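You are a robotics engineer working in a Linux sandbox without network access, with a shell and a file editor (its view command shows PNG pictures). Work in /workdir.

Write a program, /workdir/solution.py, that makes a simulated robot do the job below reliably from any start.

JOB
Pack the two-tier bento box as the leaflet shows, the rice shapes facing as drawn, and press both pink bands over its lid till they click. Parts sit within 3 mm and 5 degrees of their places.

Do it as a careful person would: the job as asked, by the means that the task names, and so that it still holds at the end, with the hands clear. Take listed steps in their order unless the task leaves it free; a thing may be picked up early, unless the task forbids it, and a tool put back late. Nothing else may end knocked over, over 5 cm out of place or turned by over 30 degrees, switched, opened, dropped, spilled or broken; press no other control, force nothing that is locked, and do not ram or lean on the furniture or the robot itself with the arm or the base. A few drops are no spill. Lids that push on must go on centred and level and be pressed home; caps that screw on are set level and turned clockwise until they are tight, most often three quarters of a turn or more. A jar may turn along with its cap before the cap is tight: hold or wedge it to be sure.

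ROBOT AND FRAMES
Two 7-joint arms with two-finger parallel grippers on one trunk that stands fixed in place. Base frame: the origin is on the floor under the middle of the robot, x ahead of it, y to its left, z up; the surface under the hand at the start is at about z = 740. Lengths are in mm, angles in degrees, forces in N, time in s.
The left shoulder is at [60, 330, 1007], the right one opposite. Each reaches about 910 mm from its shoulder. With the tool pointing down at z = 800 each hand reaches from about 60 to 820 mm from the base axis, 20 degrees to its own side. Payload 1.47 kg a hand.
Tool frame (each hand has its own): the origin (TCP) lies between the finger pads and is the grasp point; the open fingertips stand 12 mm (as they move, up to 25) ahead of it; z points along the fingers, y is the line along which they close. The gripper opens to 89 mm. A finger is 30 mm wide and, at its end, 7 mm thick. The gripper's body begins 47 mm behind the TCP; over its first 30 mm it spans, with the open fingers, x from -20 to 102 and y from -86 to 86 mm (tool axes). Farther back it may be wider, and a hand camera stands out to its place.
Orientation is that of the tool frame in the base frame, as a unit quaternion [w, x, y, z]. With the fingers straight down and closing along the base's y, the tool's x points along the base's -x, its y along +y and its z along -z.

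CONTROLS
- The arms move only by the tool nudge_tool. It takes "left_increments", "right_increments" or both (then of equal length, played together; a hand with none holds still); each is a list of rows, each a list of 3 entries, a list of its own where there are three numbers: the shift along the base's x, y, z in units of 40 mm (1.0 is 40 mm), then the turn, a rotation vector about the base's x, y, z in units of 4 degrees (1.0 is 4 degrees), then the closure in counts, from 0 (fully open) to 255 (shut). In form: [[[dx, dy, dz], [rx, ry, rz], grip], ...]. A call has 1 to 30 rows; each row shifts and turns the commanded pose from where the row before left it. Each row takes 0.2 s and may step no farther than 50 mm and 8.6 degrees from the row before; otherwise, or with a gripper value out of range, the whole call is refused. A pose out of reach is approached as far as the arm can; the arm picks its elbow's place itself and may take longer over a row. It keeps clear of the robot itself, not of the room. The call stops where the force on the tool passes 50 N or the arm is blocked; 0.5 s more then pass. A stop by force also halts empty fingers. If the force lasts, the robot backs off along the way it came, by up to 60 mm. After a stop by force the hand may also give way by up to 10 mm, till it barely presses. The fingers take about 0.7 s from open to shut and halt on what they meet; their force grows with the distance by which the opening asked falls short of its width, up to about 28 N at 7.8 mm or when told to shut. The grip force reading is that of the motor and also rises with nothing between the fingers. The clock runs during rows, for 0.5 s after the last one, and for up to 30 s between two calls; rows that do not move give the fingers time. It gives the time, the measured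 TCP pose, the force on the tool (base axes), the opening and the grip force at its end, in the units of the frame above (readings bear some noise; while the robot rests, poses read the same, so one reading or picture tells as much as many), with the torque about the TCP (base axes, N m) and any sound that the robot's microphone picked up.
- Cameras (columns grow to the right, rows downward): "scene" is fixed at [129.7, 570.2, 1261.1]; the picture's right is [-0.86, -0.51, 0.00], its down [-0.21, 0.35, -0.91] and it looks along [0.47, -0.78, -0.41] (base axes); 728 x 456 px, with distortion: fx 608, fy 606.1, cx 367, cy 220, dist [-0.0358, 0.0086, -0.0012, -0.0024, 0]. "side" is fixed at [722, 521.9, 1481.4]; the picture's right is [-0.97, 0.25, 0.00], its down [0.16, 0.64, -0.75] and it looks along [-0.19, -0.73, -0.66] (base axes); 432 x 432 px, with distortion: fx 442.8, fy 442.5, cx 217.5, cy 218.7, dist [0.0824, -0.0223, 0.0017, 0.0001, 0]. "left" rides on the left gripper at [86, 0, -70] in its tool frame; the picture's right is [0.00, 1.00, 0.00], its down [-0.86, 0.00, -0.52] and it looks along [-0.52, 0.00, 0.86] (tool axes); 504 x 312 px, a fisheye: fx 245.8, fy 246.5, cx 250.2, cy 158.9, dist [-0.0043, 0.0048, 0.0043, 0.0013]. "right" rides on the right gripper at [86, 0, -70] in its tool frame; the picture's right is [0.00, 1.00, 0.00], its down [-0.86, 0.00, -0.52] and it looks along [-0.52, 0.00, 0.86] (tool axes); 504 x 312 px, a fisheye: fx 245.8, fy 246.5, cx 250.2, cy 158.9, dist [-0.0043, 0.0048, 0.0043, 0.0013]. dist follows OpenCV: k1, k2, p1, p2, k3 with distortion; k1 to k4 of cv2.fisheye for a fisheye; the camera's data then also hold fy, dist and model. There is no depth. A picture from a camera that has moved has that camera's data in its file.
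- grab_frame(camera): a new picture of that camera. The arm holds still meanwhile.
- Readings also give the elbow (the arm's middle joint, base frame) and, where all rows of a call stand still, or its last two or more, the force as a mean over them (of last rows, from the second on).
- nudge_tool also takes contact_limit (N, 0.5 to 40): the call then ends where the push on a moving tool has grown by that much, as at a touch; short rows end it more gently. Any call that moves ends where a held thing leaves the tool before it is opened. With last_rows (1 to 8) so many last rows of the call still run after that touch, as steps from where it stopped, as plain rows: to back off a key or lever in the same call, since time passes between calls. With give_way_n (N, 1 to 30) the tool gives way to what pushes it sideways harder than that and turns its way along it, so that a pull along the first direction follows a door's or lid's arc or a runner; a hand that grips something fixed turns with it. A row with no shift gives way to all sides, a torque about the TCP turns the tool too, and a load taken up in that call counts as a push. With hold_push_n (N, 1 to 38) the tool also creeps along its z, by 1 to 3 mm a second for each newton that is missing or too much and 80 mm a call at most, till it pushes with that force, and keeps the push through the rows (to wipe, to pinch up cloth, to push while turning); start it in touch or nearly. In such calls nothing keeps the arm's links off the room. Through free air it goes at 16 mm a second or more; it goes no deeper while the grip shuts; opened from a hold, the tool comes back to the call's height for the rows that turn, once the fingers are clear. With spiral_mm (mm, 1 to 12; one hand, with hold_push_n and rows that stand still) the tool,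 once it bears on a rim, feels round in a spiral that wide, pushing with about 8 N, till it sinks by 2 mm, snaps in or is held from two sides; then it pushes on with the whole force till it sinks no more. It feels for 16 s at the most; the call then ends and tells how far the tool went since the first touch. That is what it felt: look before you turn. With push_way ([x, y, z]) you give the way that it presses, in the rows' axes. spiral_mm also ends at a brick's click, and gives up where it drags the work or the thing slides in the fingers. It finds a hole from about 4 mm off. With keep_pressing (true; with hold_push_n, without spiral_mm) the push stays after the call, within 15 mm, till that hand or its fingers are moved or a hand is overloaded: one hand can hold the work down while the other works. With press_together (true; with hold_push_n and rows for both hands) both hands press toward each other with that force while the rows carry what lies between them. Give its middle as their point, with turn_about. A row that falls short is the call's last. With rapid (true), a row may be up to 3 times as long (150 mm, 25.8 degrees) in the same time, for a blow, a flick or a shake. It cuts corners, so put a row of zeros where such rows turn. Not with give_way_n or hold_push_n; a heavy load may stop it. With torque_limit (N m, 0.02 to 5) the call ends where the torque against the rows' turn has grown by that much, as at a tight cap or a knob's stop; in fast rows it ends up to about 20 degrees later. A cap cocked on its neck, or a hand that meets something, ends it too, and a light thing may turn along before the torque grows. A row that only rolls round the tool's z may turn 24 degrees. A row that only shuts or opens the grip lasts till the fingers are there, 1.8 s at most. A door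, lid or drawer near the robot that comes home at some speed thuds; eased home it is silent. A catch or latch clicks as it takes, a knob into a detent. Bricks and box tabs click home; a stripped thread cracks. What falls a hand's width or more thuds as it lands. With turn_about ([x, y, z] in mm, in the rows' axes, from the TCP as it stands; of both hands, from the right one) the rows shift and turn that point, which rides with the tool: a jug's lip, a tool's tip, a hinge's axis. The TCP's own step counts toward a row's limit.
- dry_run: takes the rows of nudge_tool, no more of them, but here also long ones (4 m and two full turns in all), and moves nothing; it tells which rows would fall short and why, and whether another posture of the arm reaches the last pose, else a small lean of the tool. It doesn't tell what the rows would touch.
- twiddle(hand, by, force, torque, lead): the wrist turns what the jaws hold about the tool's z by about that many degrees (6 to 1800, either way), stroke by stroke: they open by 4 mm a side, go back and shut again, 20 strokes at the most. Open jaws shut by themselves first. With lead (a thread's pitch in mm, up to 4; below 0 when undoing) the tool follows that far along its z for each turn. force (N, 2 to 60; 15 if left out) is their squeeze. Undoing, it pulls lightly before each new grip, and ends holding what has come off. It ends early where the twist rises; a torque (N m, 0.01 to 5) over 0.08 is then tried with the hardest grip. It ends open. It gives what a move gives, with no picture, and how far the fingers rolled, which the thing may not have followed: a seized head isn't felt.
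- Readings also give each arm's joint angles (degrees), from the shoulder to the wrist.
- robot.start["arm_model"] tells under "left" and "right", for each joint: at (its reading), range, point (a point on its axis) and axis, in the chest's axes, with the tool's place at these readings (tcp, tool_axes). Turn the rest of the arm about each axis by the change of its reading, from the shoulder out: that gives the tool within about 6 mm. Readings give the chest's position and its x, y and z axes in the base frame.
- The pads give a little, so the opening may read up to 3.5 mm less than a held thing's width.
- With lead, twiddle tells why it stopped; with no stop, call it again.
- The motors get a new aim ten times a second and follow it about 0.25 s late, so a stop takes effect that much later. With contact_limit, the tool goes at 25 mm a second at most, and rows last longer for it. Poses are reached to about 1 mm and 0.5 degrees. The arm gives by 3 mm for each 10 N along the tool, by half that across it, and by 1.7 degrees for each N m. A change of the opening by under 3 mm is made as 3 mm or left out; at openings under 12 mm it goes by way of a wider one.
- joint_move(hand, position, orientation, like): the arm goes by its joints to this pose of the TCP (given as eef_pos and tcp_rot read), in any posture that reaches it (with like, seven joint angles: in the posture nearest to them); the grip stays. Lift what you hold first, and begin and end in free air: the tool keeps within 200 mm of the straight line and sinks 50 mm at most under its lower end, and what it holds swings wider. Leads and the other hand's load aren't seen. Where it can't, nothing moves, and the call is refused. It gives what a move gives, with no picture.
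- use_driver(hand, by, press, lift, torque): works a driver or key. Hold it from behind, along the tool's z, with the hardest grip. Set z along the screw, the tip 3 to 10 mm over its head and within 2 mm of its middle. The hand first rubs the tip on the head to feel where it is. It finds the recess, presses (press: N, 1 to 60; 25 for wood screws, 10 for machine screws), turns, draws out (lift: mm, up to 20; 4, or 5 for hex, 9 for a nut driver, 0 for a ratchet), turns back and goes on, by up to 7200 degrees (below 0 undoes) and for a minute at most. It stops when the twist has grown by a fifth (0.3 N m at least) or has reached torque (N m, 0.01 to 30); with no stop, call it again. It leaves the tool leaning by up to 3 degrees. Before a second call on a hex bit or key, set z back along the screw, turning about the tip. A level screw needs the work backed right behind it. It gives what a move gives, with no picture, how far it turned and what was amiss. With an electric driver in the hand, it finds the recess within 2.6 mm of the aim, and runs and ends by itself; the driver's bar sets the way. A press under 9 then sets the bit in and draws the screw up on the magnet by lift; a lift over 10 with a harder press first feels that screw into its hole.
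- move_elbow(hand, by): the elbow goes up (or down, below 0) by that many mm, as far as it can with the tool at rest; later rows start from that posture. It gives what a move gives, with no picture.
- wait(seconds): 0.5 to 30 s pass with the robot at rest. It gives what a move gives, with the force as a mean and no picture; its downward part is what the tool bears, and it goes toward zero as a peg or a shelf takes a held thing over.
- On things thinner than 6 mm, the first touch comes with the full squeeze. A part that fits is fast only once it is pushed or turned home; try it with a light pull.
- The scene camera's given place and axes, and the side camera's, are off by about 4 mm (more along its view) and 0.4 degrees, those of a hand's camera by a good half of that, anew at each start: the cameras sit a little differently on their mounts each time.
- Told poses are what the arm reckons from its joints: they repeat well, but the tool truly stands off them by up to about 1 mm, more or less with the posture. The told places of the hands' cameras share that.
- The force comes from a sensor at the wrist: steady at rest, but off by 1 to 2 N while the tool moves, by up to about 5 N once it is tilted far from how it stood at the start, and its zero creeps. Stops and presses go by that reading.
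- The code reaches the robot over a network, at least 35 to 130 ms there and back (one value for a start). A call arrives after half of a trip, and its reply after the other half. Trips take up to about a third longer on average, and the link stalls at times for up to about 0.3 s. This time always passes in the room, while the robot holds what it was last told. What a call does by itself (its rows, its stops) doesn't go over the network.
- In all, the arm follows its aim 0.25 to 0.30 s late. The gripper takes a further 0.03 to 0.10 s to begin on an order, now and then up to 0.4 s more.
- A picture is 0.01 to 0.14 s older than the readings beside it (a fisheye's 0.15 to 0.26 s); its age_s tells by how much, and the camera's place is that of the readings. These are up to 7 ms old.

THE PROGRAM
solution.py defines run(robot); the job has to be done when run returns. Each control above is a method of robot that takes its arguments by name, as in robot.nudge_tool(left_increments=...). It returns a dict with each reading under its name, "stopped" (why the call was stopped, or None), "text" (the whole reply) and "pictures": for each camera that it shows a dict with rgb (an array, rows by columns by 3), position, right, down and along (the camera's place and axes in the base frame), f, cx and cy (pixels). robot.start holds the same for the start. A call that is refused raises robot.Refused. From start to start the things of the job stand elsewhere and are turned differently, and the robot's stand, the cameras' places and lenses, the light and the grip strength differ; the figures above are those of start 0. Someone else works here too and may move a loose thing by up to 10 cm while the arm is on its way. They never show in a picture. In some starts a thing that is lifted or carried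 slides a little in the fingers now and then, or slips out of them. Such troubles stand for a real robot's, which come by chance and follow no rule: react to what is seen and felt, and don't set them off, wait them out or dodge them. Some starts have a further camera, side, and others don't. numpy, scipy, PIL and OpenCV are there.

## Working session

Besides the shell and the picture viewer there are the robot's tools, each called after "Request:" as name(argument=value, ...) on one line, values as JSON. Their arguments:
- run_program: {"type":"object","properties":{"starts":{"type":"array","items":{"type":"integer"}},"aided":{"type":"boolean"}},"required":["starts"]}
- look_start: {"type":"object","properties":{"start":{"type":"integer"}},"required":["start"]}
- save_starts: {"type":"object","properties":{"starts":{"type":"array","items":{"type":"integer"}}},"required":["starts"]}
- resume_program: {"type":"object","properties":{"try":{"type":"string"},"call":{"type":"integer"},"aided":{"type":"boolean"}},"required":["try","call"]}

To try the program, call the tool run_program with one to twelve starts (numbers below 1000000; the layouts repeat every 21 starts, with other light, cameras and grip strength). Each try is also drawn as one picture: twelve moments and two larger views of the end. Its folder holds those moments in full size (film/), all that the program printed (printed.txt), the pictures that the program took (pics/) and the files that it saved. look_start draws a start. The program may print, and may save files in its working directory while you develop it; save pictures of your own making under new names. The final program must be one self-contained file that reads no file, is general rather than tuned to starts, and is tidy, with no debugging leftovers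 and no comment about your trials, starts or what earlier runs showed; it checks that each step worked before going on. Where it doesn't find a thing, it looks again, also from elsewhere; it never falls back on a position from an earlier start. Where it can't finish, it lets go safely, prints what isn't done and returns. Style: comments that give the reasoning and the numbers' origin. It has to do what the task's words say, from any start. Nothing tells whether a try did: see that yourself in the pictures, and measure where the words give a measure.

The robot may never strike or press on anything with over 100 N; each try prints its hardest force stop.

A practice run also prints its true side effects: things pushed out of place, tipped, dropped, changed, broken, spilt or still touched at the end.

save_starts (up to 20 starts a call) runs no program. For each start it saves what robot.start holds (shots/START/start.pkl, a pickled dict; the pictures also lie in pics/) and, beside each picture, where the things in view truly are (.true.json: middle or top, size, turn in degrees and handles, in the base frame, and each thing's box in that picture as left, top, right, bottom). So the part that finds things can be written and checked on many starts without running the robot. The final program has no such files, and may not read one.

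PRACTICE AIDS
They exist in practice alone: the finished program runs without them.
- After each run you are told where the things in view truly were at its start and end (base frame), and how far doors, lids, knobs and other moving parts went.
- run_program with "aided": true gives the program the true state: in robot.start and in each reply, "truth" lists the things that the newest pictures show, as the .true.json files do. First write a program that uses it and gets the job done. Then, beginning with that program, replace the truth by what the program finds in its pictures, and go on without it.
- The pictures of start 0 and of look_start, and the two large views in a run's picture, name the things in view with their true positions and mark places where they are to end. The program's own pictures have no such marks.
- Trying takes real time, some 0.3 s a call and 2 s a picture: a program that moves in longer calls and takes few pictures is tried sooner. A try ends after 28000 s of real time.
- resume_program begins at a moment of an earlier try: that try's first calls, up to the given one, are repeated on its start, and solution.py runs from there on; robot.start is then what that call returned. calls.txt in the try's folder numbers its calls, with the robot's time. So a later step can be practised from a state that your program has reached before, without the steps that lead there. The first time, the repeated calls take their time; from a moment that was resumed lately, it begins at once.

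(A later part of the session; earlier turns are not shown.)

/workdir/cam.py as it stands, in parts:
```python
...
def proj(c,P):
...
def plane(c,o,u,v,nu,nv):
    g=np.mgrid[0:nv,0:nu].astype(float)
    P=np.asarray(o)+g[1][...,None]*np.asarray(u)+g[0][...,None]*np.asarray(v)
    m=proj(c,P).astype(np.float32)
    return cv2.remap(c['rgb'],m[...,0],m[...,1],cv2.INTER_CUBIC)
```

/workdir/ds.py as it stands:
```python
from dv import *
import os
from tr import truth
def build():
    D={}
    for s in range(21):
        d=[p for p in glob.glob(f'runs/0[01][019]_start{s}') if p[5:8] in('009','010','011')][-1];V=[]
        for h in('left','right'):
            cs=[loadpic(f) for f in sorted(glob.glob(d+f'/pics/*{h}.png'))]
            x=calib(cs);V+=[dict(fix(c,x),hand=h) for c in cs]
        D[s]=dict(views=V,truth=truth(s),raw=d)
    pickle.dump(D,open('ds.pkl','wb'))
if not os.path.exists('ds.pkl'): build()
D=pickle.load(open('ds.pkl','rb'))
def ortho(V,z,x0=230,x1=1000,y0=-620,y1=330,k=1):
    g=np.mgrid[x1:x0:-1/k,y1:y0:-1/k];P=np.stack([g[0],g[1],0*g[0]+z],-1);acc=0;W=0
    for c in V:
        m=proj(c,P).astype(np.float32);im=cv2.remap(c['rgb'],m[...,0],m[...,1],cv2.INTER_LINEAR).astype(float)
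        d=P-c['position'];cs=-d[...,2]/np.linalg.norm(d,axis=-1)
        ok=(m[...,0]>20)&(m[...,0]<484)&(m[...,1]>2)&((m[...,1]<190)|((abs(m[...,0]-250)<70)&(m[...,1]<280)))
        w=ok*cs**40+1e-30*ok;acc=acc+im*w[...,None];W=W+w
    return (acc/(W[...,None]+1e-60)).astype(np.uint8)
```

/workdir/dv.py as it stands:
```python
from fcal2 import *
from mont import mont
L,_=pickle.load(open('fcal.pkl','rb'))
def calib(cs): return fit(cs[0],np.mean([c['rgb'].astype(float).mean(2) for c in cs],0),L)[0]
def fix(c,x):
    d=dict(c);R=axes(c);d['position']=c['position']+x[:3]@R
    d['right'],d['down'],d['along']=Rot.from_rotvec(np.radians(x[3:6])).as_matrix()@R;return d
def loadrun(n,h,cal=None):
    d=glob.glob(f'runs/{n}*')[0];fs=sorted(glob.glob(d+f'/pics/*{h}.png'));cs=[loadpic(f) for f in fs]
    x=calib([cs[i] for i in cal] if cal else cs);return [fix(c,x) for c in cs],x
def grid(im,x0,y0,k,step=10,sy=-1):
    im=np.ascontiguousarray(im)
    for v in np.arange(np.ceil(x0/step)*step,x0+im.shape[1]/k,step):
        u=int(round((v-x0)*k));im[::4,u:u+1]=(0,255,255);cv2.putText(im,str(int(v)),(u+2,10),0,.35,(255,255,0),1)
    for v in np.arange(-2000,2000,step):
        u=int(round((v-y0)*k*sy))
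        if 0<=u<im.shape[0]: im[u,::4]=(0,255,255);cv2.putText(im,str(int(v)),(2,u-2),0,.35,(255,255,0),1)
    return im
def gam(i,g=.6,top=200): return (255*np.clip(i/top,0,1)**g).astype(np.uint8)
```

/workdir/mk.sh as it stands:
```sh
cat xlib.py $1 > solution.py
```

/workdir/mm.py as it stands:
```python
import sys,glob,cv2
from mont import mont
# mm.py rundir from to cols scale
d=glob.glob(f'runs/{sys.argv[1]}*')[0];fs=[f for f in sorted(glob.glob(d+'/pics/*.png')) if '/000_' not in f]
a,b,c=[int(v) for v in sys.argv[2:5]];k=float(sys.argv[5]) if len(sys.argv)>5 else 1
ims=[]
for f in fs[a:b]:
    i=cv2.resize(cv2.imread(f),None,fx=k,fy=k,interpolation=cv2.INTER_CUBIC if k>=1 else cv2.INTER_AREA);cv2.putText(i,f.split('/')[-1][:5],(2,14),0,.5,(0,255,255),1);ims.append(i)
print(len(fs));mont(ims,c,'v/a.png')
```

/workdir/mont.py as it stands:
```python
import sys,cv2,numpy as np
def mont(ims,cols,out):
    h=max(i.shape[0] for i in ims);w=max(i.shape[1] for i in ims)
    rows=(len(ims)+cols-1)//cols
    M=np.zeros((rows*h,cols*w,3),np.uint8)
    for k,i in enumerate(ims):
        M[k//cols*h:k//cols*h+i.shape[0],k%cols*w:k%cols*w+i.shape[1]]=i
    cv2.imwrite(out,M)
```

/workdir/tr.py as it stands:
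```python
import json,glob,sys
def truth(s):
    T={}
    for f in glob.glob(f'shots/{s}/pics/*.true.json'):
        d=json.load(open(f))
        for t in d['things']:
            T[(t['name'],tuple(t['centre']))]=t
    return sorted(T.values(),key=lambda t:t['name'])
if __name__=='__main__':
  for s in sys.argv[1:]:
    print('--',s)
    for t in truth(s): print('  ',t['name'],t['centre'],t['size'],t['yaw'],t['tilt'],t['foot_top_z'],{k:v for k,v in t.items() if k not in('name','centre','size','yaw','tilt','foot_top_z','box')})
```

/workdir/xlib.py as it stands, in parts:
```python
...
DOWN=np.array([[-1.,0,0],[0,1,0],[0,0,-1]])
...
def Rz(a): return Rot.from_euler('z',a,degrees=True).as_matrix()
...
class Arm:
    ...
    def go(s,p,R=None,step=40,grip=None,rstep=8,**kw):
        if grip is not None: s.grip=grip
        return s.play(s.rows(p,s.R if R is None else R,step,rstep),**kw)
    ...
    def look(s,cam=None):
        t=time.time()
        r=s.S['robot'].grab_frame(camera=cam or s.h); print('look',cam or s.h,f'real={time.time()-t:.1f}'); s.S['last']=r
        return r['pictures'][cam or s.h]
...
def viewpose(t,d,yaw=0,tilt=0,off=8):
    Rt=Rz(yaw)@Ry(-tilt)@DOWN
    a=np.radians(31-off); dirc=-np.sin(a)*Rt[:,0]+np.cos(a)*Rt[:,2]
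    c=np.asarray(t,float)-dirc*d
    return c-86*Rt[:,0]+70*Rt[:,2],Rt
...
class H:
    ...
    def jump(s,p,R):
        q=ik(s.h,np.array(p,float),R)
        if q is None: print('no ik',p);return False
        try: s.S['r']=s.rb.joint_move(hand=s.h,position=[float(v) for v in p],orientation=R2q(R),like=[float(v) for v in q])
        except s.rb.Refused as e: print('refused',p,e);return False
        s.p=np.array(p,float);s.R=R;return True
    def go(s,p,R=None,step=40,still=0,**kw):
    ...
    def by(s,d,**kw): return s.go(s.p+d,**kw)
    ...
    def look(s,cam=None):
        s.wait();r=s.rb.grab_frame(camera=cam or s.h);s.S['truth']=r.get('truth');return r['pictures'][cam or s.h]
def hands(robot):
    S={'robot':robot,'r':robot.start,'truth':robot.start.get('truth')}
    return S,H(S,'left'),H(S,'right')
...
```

View /workdir/v/a.png

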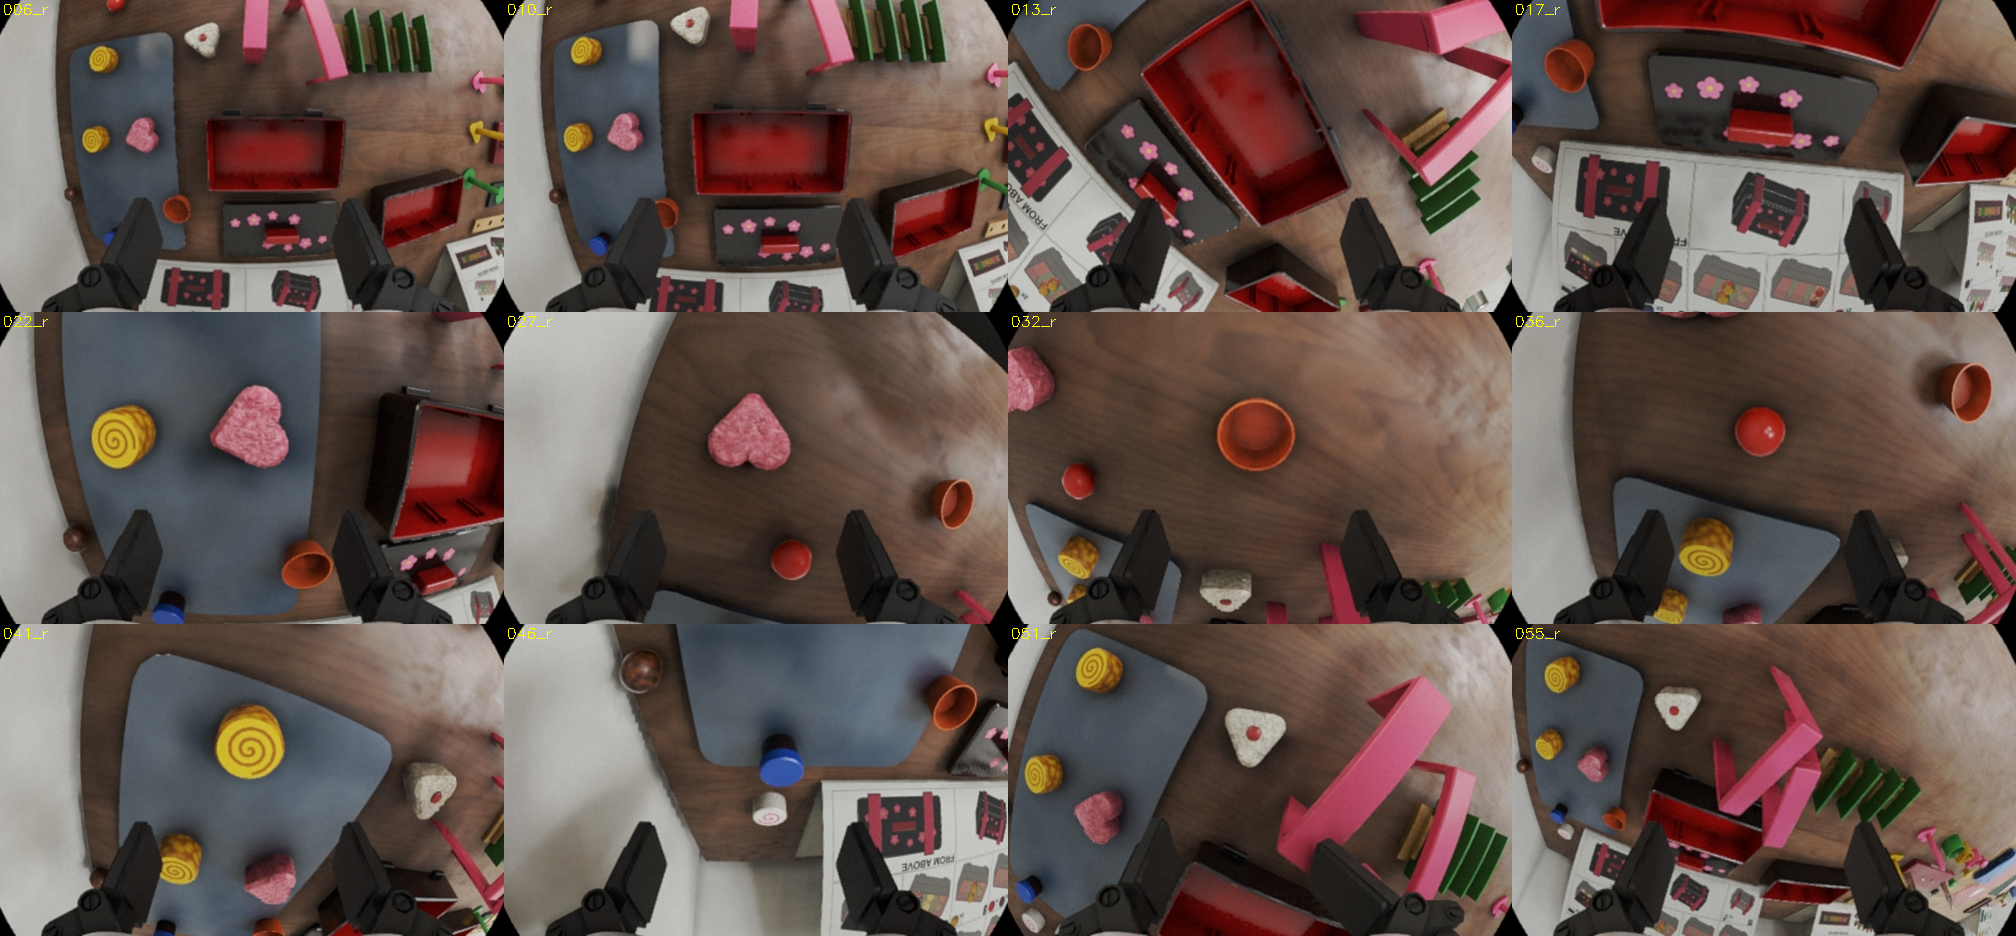

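```bash
cd /workdir; cat > e18.py <<'E'
def run(robot):
    S,l,r=hands(robot);r.go([400,-300,1040]);l.jump([320,380,1000],Rz(270)@DOWN)
    def V(a,t,d,y,k,off=8):
        p,R=viewpose(t,d,y,k,off)
        if a.jump(p+[0,0,130],R):
            a.go(p,R,contact_limit=6);a.look();a.by([0,0,130])
    V(r,(609,-365,775),165,-12,52);V(r,(609,-365,775),165,-40,50);V(r,(672,-337,770),150,-5,48)
    V(r,(599,-452,760),150,-60,42);V(r,(543,-427,765),150,-50,48)
    V(r,(412,-267,760),135,-70,55);V(r,(445,-184,760),135,-80,55)
    V(r,(551,-349,775),150,-90,-15);V(r,(412,-267,767),150,-90,-23);V(r,(724,-278,765),150,0,40)
E
sh mk.sh e18.py
```

```text
(no output)
```

Request:
run_program(starts=[18])

```text
start 18: the program ran to its end; ended at 54 s after 52 calls; force stops 10, the hardest at 81 N; side effects: none; picture: runs/023_start18/film.png
truly, at the start (base frame, mm): bento box middle [670.0, -125.0, 763.0], turned -90.0 degrees; upper bento tier middle [739.0, 129.0, 766.0], turned -88.0 degrees; bento lid middle [795.0, -120.0, 760.0], turned -93.0 degrees; green divider middle [576.0, 122.0, 764.0], turned -71.0 degrees; green divider middle [589.0, 84.0, 764.0], turned -71.0 degrees; green divider middle [601.0, 46.0, 764.0], turned -71.0 degrees; green divider middle [614.0, 9.0, 764.0], turned -71.0 degrees; heart onigiri middle [808.0, -285.0, 762.0], turned -10.0 degrees; heart onigiri middle [412.0, -267.0, 753.0], turned -146.0 degrees; triangle onigiri middle [551.0, -349.0, 762.0], turned -85.0 degrees; orange food cup middle [724.0, -278.0, 759.0], turned -39.0 degrees; omelette roll middle [445.0, -184.0, 753.0], turned 148.0 degrees; orange food cup middle [803.0, -425.0, 759.0], turned 95.0 degrees; omelette roll middle [929.0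, -379.0, 753.0], turned -167.0 degrees; cherry tomato middle [599.0, -452.0, 752.0], turned 45.0 degrees; meatball middle [672.0, -337.0, 761.0], turned 9.0 degrees
truly, at the end (base frame, mm): bento box middle [670.0, -125.0, 763.0], turned -90.0 degrees; upper bento tier middle [739.0, 129.0, 766.0], turned -88.0 degrees; bento lid middle [795.0, -120.0, 760.0], turned -93.0 degrees; green divider middle [576.0, 122.0, 764.0], turned -71.0 degrees; green divider middle [589.0, 84.0, 764.0], turned -71.0 degrees; green divider middle [601.0, 46.0, 764.0], turned -71.0 degrees; green divider middle [614.0, 9.0, 764.0], turned -71.0 degrees; heart onigiri middle [808.0, -285.0, 762.0], turned -10.0 degrees; heart onigiri middle [412.0, -267.0, 753.0], turned -146.0 degrees; triangle onigiri middle [551.0, -349.0, 762.0], turned -85.0 degrees; orange food cup middle [724.0, -278.0, 759.0], turned -39.0 degrees; omelette roll middle [445.0, -184.0, 753.0], turned 148.0 degrees; orange food cup middle [803.0, -425.0, 759.0], turned 95.0 degrees; cherry tomato middle [599.0, -452.0, 752.0], turned 45.0 degrees; meatball middle [672.0, -337.0, 761.0], turned 9.0 degrees; fish cake middle [543.0, -425.0, 759.0], turned -136.0 degrees
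```

```bash
cd /workdir; python mm.py 023 0 12 4 1
```

```text
10
```

View /workdir/v/a.png

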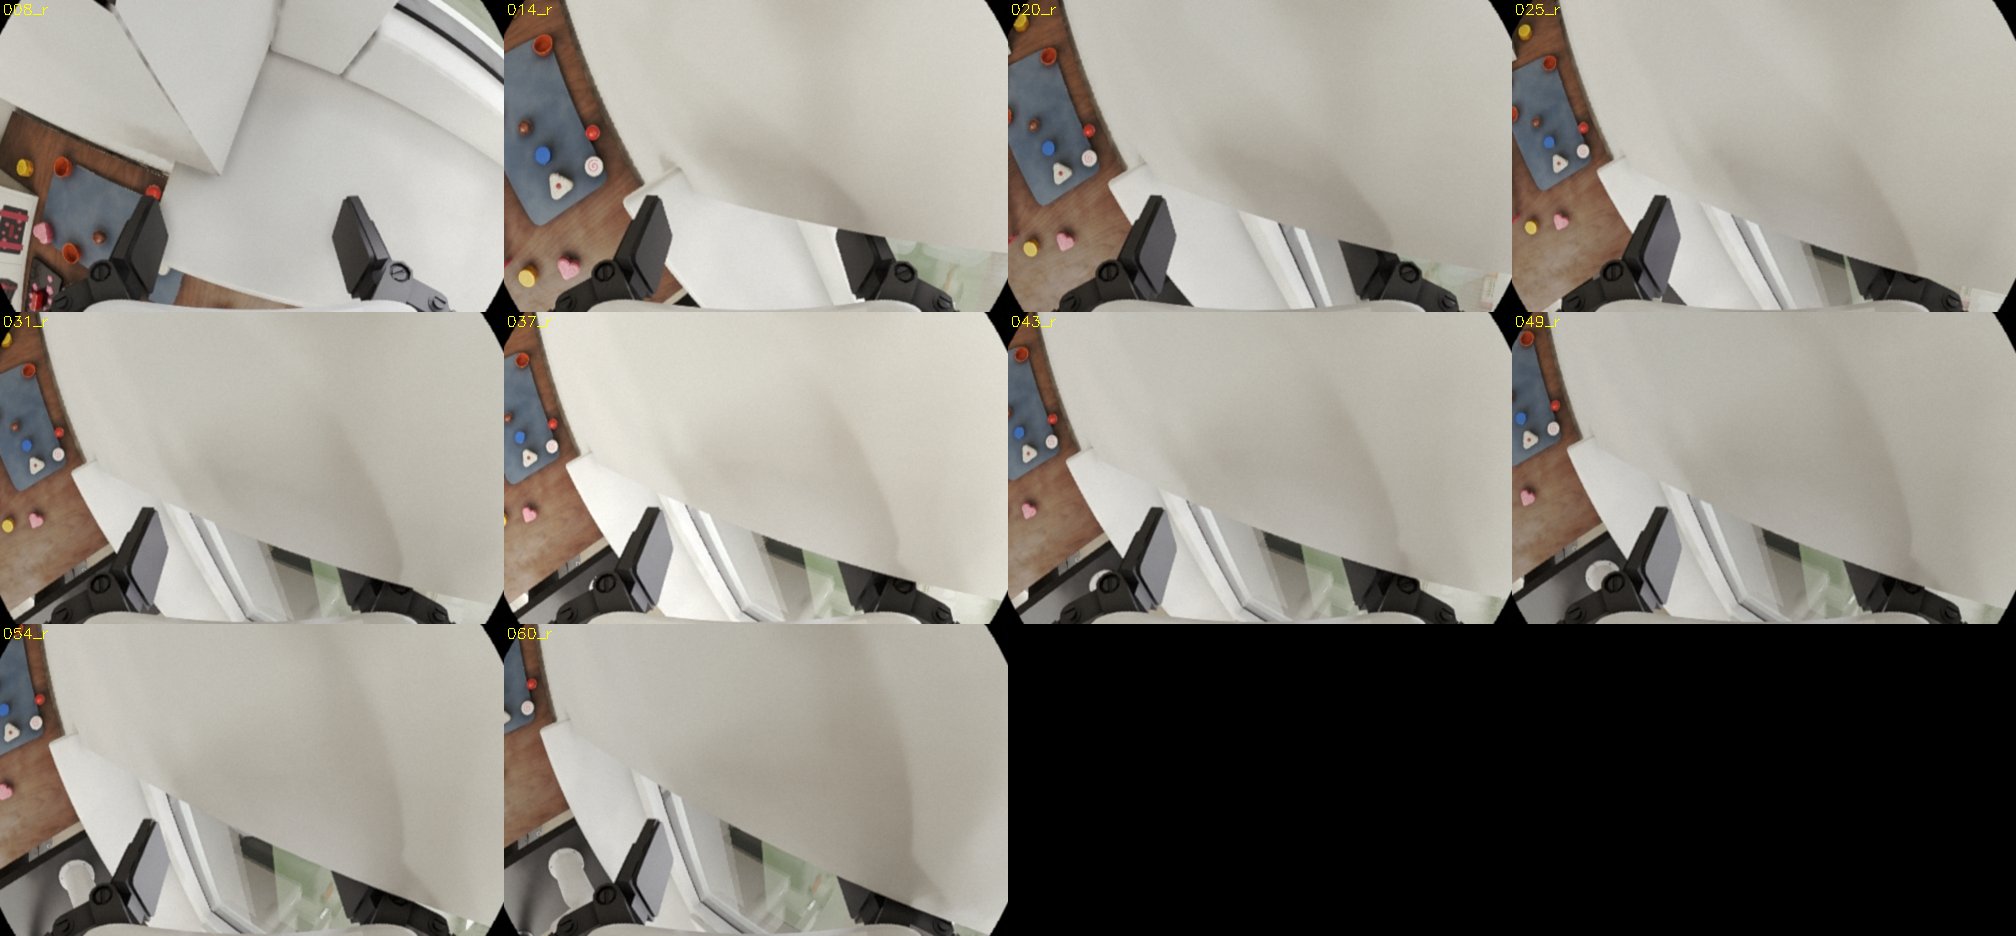

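```bash
cd /workdir
cat > t.py <<'E'
from ds import *
st=pickle.load(open('shots/0/start.pkl','rb'));print([j['range'] for j in st['arm_model']['right']['joints']] if 'joints' in st['arm_model']['right'] else st['arm_model']['right'])
cs,x=loadrun('019','right',[2,3,4])
ims=[]
for i in(3,4):
    for y in(-478,-430):
        im=plane(cs[i],[100,y,1150],[1/1.3,0,0],[0,0,-1/1.3],int(700*1.3),int(430*1.3));ims.append(grid((255*(im[:,:,::-1]/255.)**2).astype(np.uint8),100,1150,1.3,50))
    print(cs[i]['position'])
mont(ims,2,'v/a.png')
E
python t.py
```

```text
{'at': [-64.0, -36.1, 30.13, 136.69, 17.4, 76.28, 136.36], 'range': [[-175.0, 175.0], [-116.0, 118.0], [-175.0, 175.0], [-3.0, 181.0], [-175.0, 175.0], [-95.0, 178.0], [-175.0, 175.0]], 'point': [[60.0, -330.0, 0.0], [60.0, -330.0, 0.0], [-15.7, -174.8, 236.7], [24.1, -196.3, 263.5], [295.4, -419.0, 253.5], [295.4, -419.0, 253.5], [350.4, -471.3, 156.4]], 'axis': [[0.0, 0.0, 1.0], [0.8988, 0.4383, 0.0], [-0.2583, 0.5295, 0.808], [0.5996, 0.7436, -0.2957], [0.7075, -0.6653, -0.2385], [0.6841, 0.7294, -0.0055], [-0.0047, -0.0031, -1.0]], 'slides': [False, False, False, False, False, False, False], 'tcp': [349.7, -471.8, 6.6], 'tool_axes': [[-1.0, -0.0083, 0.0048], [-0.0083, 1.0, -0.0031], [-0.0047, -0.0031, -1.0]]}
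[500.90338692 -43.78246651 959.84865696]
[500.90341475 -43.78241157 959.84896852]
```

View /workdir/v/a.png

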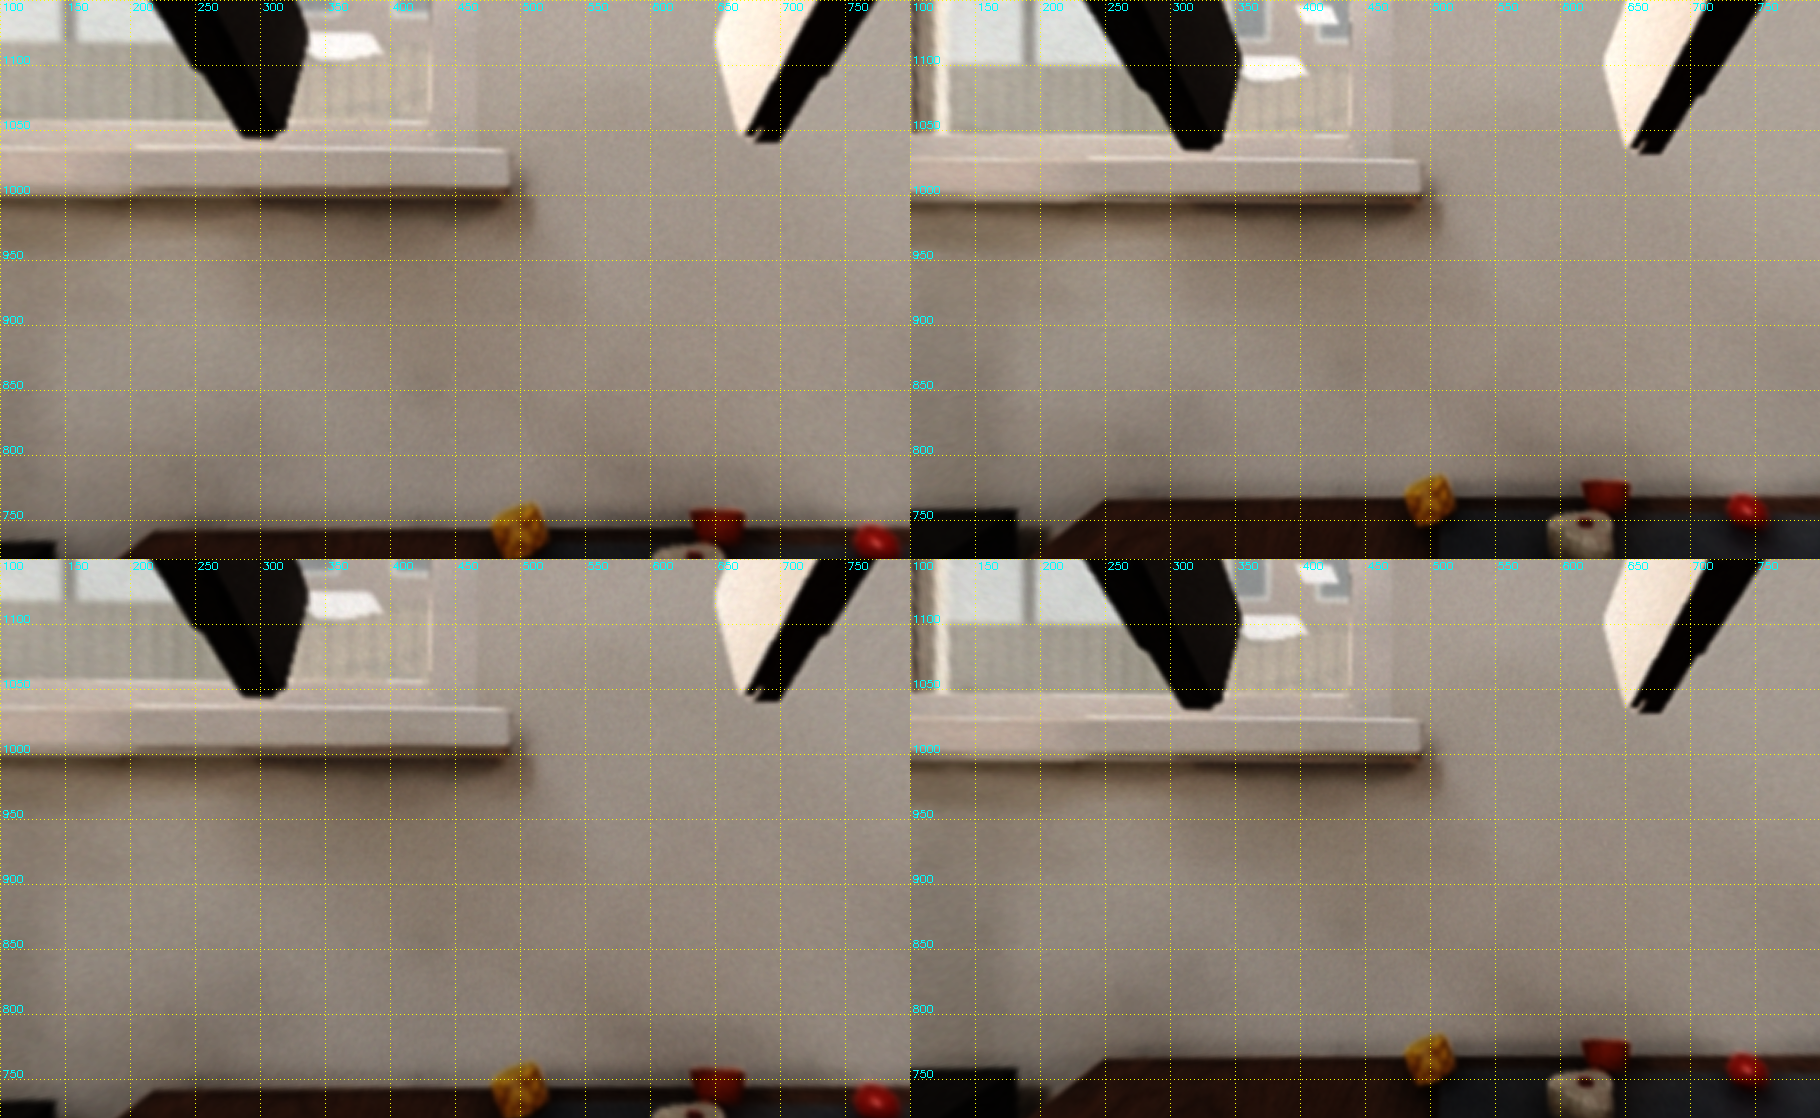

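```bash
cd /workdir; cat > t.py <<'E'
from ds import *
cs,x=loadrun('019','right',[2,3,4])
ims=[]
for y in(-460,-440,-420):
    for i in(4,6):
        c=cs[i] if i==4 else loadrun('019','right',[2,3,4])[0][i]
        im=plane(c,[400,y,1080],[1/2.5,0,0],[0,0,-1/2.5],int(160*2.5),int(130*2.5));ims.append(grid((255*(im[:,:,::-1]/255.)**2).astype(np.uint8),400,1080,2.5,20))
print([c['position'].round() for c in cs[3:8]])
mont(ims[0::2]+ims[1::2],3,'v/a.png')
E
python t.py
```

```text
[array([501., -44., 960.]), array([501., -44., 960.]), array([ 292.,  -45., 1080.]), array([ 429., -186., 1056.]), array([ 429., -186., 1056.])]
```

View /workdir/v/a.png

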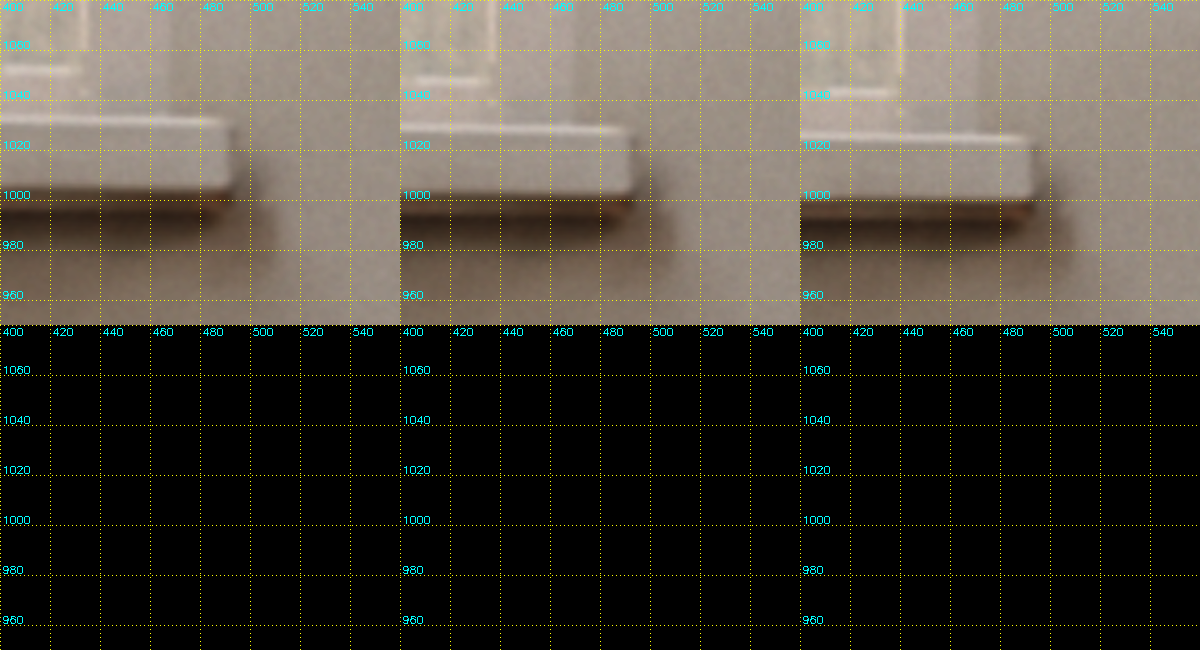

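```bash
cd /workdir; sed -i 's/for i in(4,6)/for i in(4,5)/' t.py; python t.py
```

```text
[array([501., -44., 960.]), array([501., -44., 960.]), array([ 292.,  -45., 1080.]), array([ 429., -186., 1056.]), array([ 429., -186., 1056.])]
```

View /workdir/v/a.png

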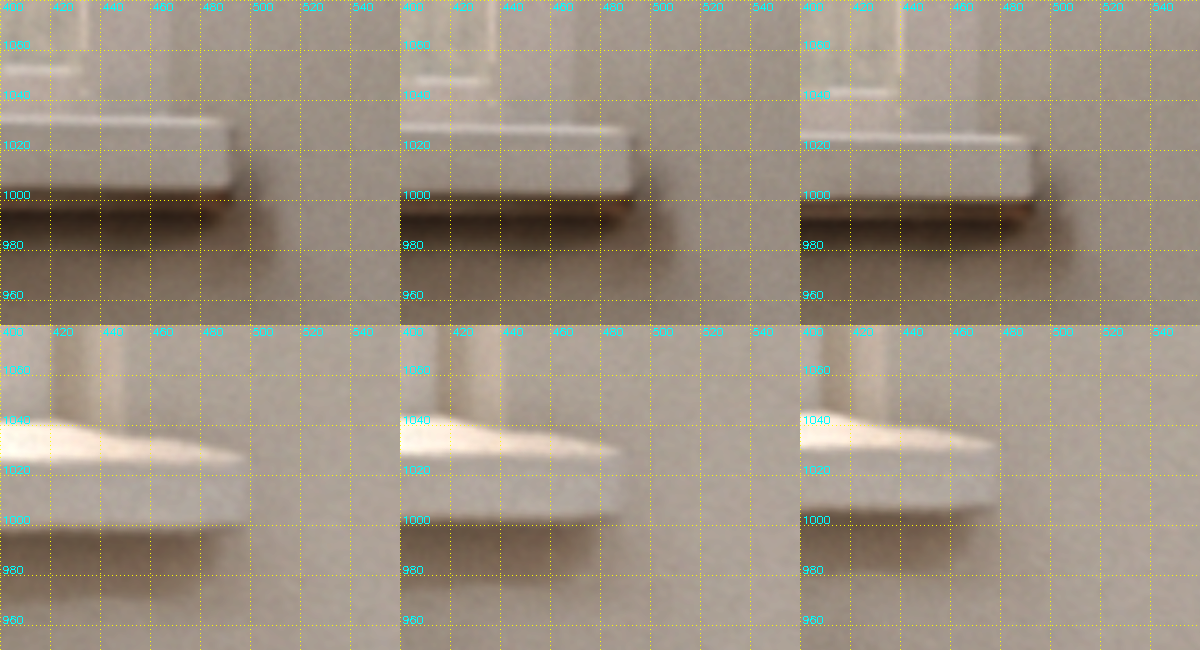

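```bash
cd /workdir; cat > t.py <<'E'
from ds import *
rows={}
for s in range(21):
    for t in D[s]['truth']:
        n=t['name'].split();n=n[0] if n[-1]=='onigiri' else n[-1]
        if n in('box','tier','lid','divider'):continue
        C=np.array(t['centre'])
        best=sorted(D[s]['views'],key=lambda c:np.linalg.norm(c['position']-C)+1e4*(not(lambda m:30<m[0]<474 and 15<m[1]<185)(proj(c,C))))[:1]
        for c in best:
            u=proj(c,C);rows.setdefault(n,[]).append(cv2.resize(cv2.getRectSubPix(c['rgb'],(46,46),tuple(map(float,u))),None,fx=2,fy=2,interpolation=cv2.INTER_CUBIC)[:,:,::-1])
ims=[]
for n,v in rows.items():
    v=v[::2] if len(v)>30 else v
    ims+=(v+[v[0]*0]*21)[:21]
mont(ims,21,'v/a.png')
E
python t.py
```

```text
(no output)
```

View /workdir/v/a.png

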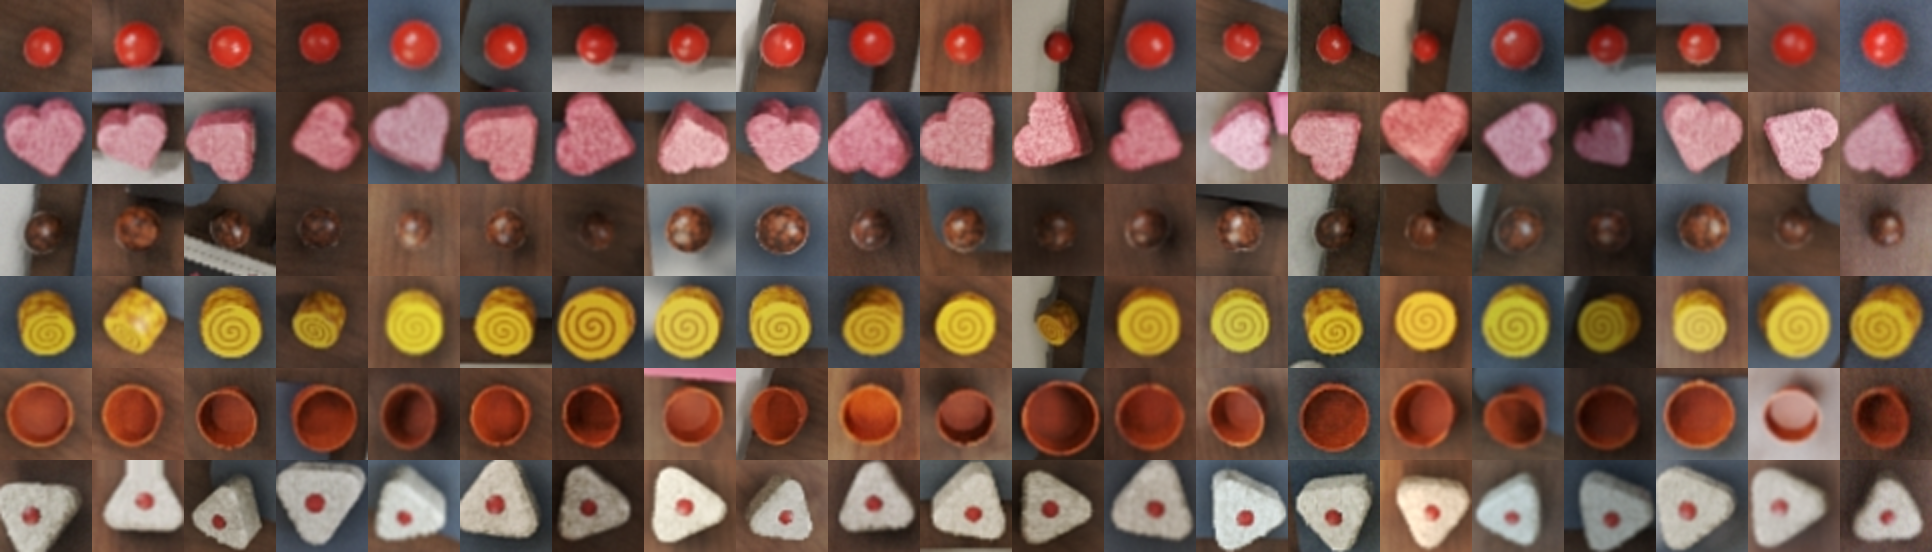

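```bash
cd /workdir; cat > t.py <<'E'
from ds import *
np.set_printoptions(precision=2,suppress=True,linewidth=200)
def wb(V):
    a=np.concatenate([c['rgb'][:190:3,30:-30:3].reshape(-1,3) for c in V]).astype(float)+1
    g=np.ones(3)
    for it in range(3):
        b=a*g;s=1-b.min(1)/b.max(1);m=(s<.25)&(a.max(1)<245)&(a.mean(1)>110)
        mu=np.median(a[m]/a[m].mean(1,keepdims=True),0);g=1/mu
    return g
W=900;im=np.full((W,2*W,3),30,np.uint8)
for s in range(21):
    G={h:wb([c for c in D[s]['views'] if c['hand']==h]) for h in('left','right')}
    if s<8:print(s,G)
    L=[(t['name'],np.array(t['centre'])) for t in D[s]['truth']]+[('wood',np.array([x,y,740.])) for x in(260,300) for y in(-400,-300,-200,-100,0,100)]
    b=[t for t in D[s]['truth'] if 'lid' in t['name']][0]['centre']
    for n,C in L:
        if 'lid' in n: C=C+[0,0,15]
        for c in D[s]['views']:
            u=proj(c,C);d=np.linalg.norm(C-c['position'])
            if not(30<u[0]<474 and 15<u[1]<185 and d<420):continue
            k=3 if 'div' in n else 7
            p=np.median(cv2.getRectSubPix(c['rgb'],(k,k),tuple(map(float,u+([9,0] if 'tri' in n else 0)))).reshape(-1,3),0)
            col={'cherry':(0,0,255),'heart':(200,120,255),'meatb':(255,255,0),'omel':(0,255,255),'orange':(0,140,255),'trian':(255,255,255),'wood':(60,90,130),'green':(0,255,0),'bento':(255,0,160),'upper':(255,0,160)}
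            col=[v for k,v in col.items() if n.startswith(k)][0]
            for j,g in enumerate((1,G[c['hand']])):
                q=(p+8)*g;a,bb=np.log(q[0]/q[1]),np.log(q[2]/q[1])
                cv2.circle(im,(int(j*W+250+a*280),int(200-bb*330)),2,col,-1)
for j in(0,1):
    for a in np.arange(-.5,2.3,.5):im[::5,int(j*W+250+a*280)]=160;cv2.putText(im,str(a),(int(j*W+250+a*280),12),0,.4,(255,255,255))
for a in np.arange(-2,.6,.5):im[int(200-a*330),::5]=160;cv2.putText(im,str(a),(2,int(200-a*330)),0,.4,(255,255,255))
cv2.imwrite('v/a.png',im)
E
python t.py
```

```text
0 {'left': array([0.85, 1.03, 1.17]), 'right': array([0.98, 0.99, 1.03])}
1 {'left': array([0.88, 1.  , 1.17]), 'right': array([0.98, 1.  , 1.02])}
2 {'left': array([0.89, 1.01, 1.12]), 'right': array([0.97, 0.99, 1.04])}
3 {'left': array([0.83, 1.01, 1.23]), 'right': array([0.98, 1.  , 1.02])}
4 {'left': array([0.92, 0.99, 1.1 ]), 'right': array([1., 1., 1.])}
5 {'left': array([0.88, 1.  , 1.15]), 'right': array([0.94, 0.99, 1.07])}
6 {'left': array([0.86, 1.  , 1.17]), 'right': array([0.95, 1.  , 1.06])}
7 {'left': array([0.85, 1.02, 1.18]), 'right': array([0.96, 0.99, 1.06])}
```

View /workdir/v/a.png

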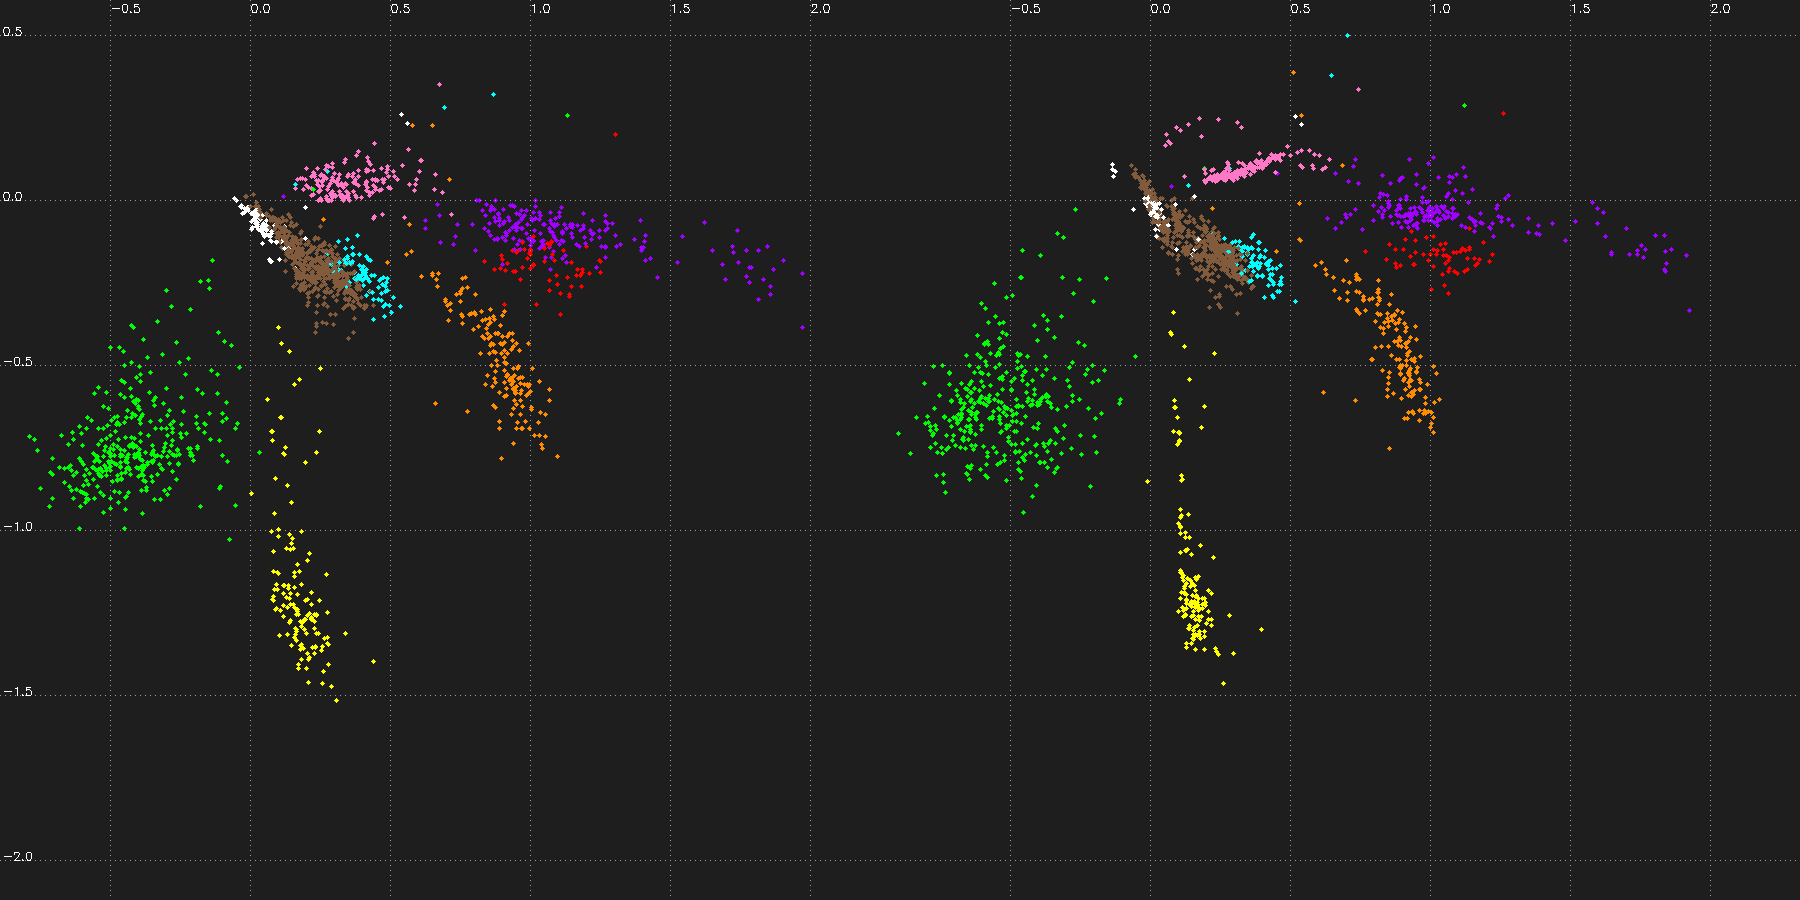

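```bash
cd /workdir
cat leaf.py; python mm.py 004 0 12 4 .6; python -c "
import cv2;i=cv2.imread('/workdir/runs/022_start0/film.png');print(i.shape);cv2.imwrite('/workdir/v/b.png',i[int(i.shape[0]*.55):])"
```

```text
from cam import *
from mont import mont
import glob
from scipy.optimize import minimize
fs=sorted(glob.glob('runs/004_start0/pics/*right.png'))[1:]
C=[loadpic(f) for f in fs]
o=np.array([869,-17,742.]);u=np.array([856-869,-428+17,0.]);u/=np.linalg.norm(u)
def frame(x):
    a=np.radians(x[0]);n=np.array([-u[1],u[0],0]);n=n*np.sign(n[0])
    R=cv2.Rodrigues(np.array([0,0,np.radians(x[2])]))[0]
    return o+n*x[1],R@u,R@(n*np.sin(a)+np.array([0,0,1])*np.cos(a))
def rect(c,x,s=1,box=(0,0,410,300)):
    O,U,V=frame(x)
    return plane(c,O+U*box[0]+V*(300-box[1]),U/s,-V/s,int((box[2]-box[0])*s),int((box[3]-box[1])*s))
def cost(x):
    e=0
    for i,j,b in((1,2,(170,40,330,110)),(2,3,(90,40,250,110)),(7,8,(170,120,330,190)),(2,7,(170,60,330,120))):
        A=rect(C[i],x,1,b).astype(float).mean(2);B=rect(C[j],x,1,b).astype(float).mean(2)
        e-=np.corrcoef(cv2.GaussianBlur(A,(0,0),1).ravel(),cv2.GaussianBlur(B,(0,0),1).ravel())[0,1]
    return e
if __name__=='__main__':
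    r=minimize(cost,[28,0,0],method='Nelder-Mead',options=dict(initial_simplex=[[28,0,0],[30,0,0],[28,6,0],[28,0,1]]));print(r.x,r.fun)
    x=r.x
    mont([rect(C[i],x,8,b)[:,:,::-1] for i,b in((3,(85,35,175,115)),(2,(160,35,250,115)),(6,(10,115,100,195)),(6,(85,115,175,195)),(7,(160,115,250,195)),(8,(235,115,325,195)))],2,'v/a.png')
10
(1000, 1280, 3)
```

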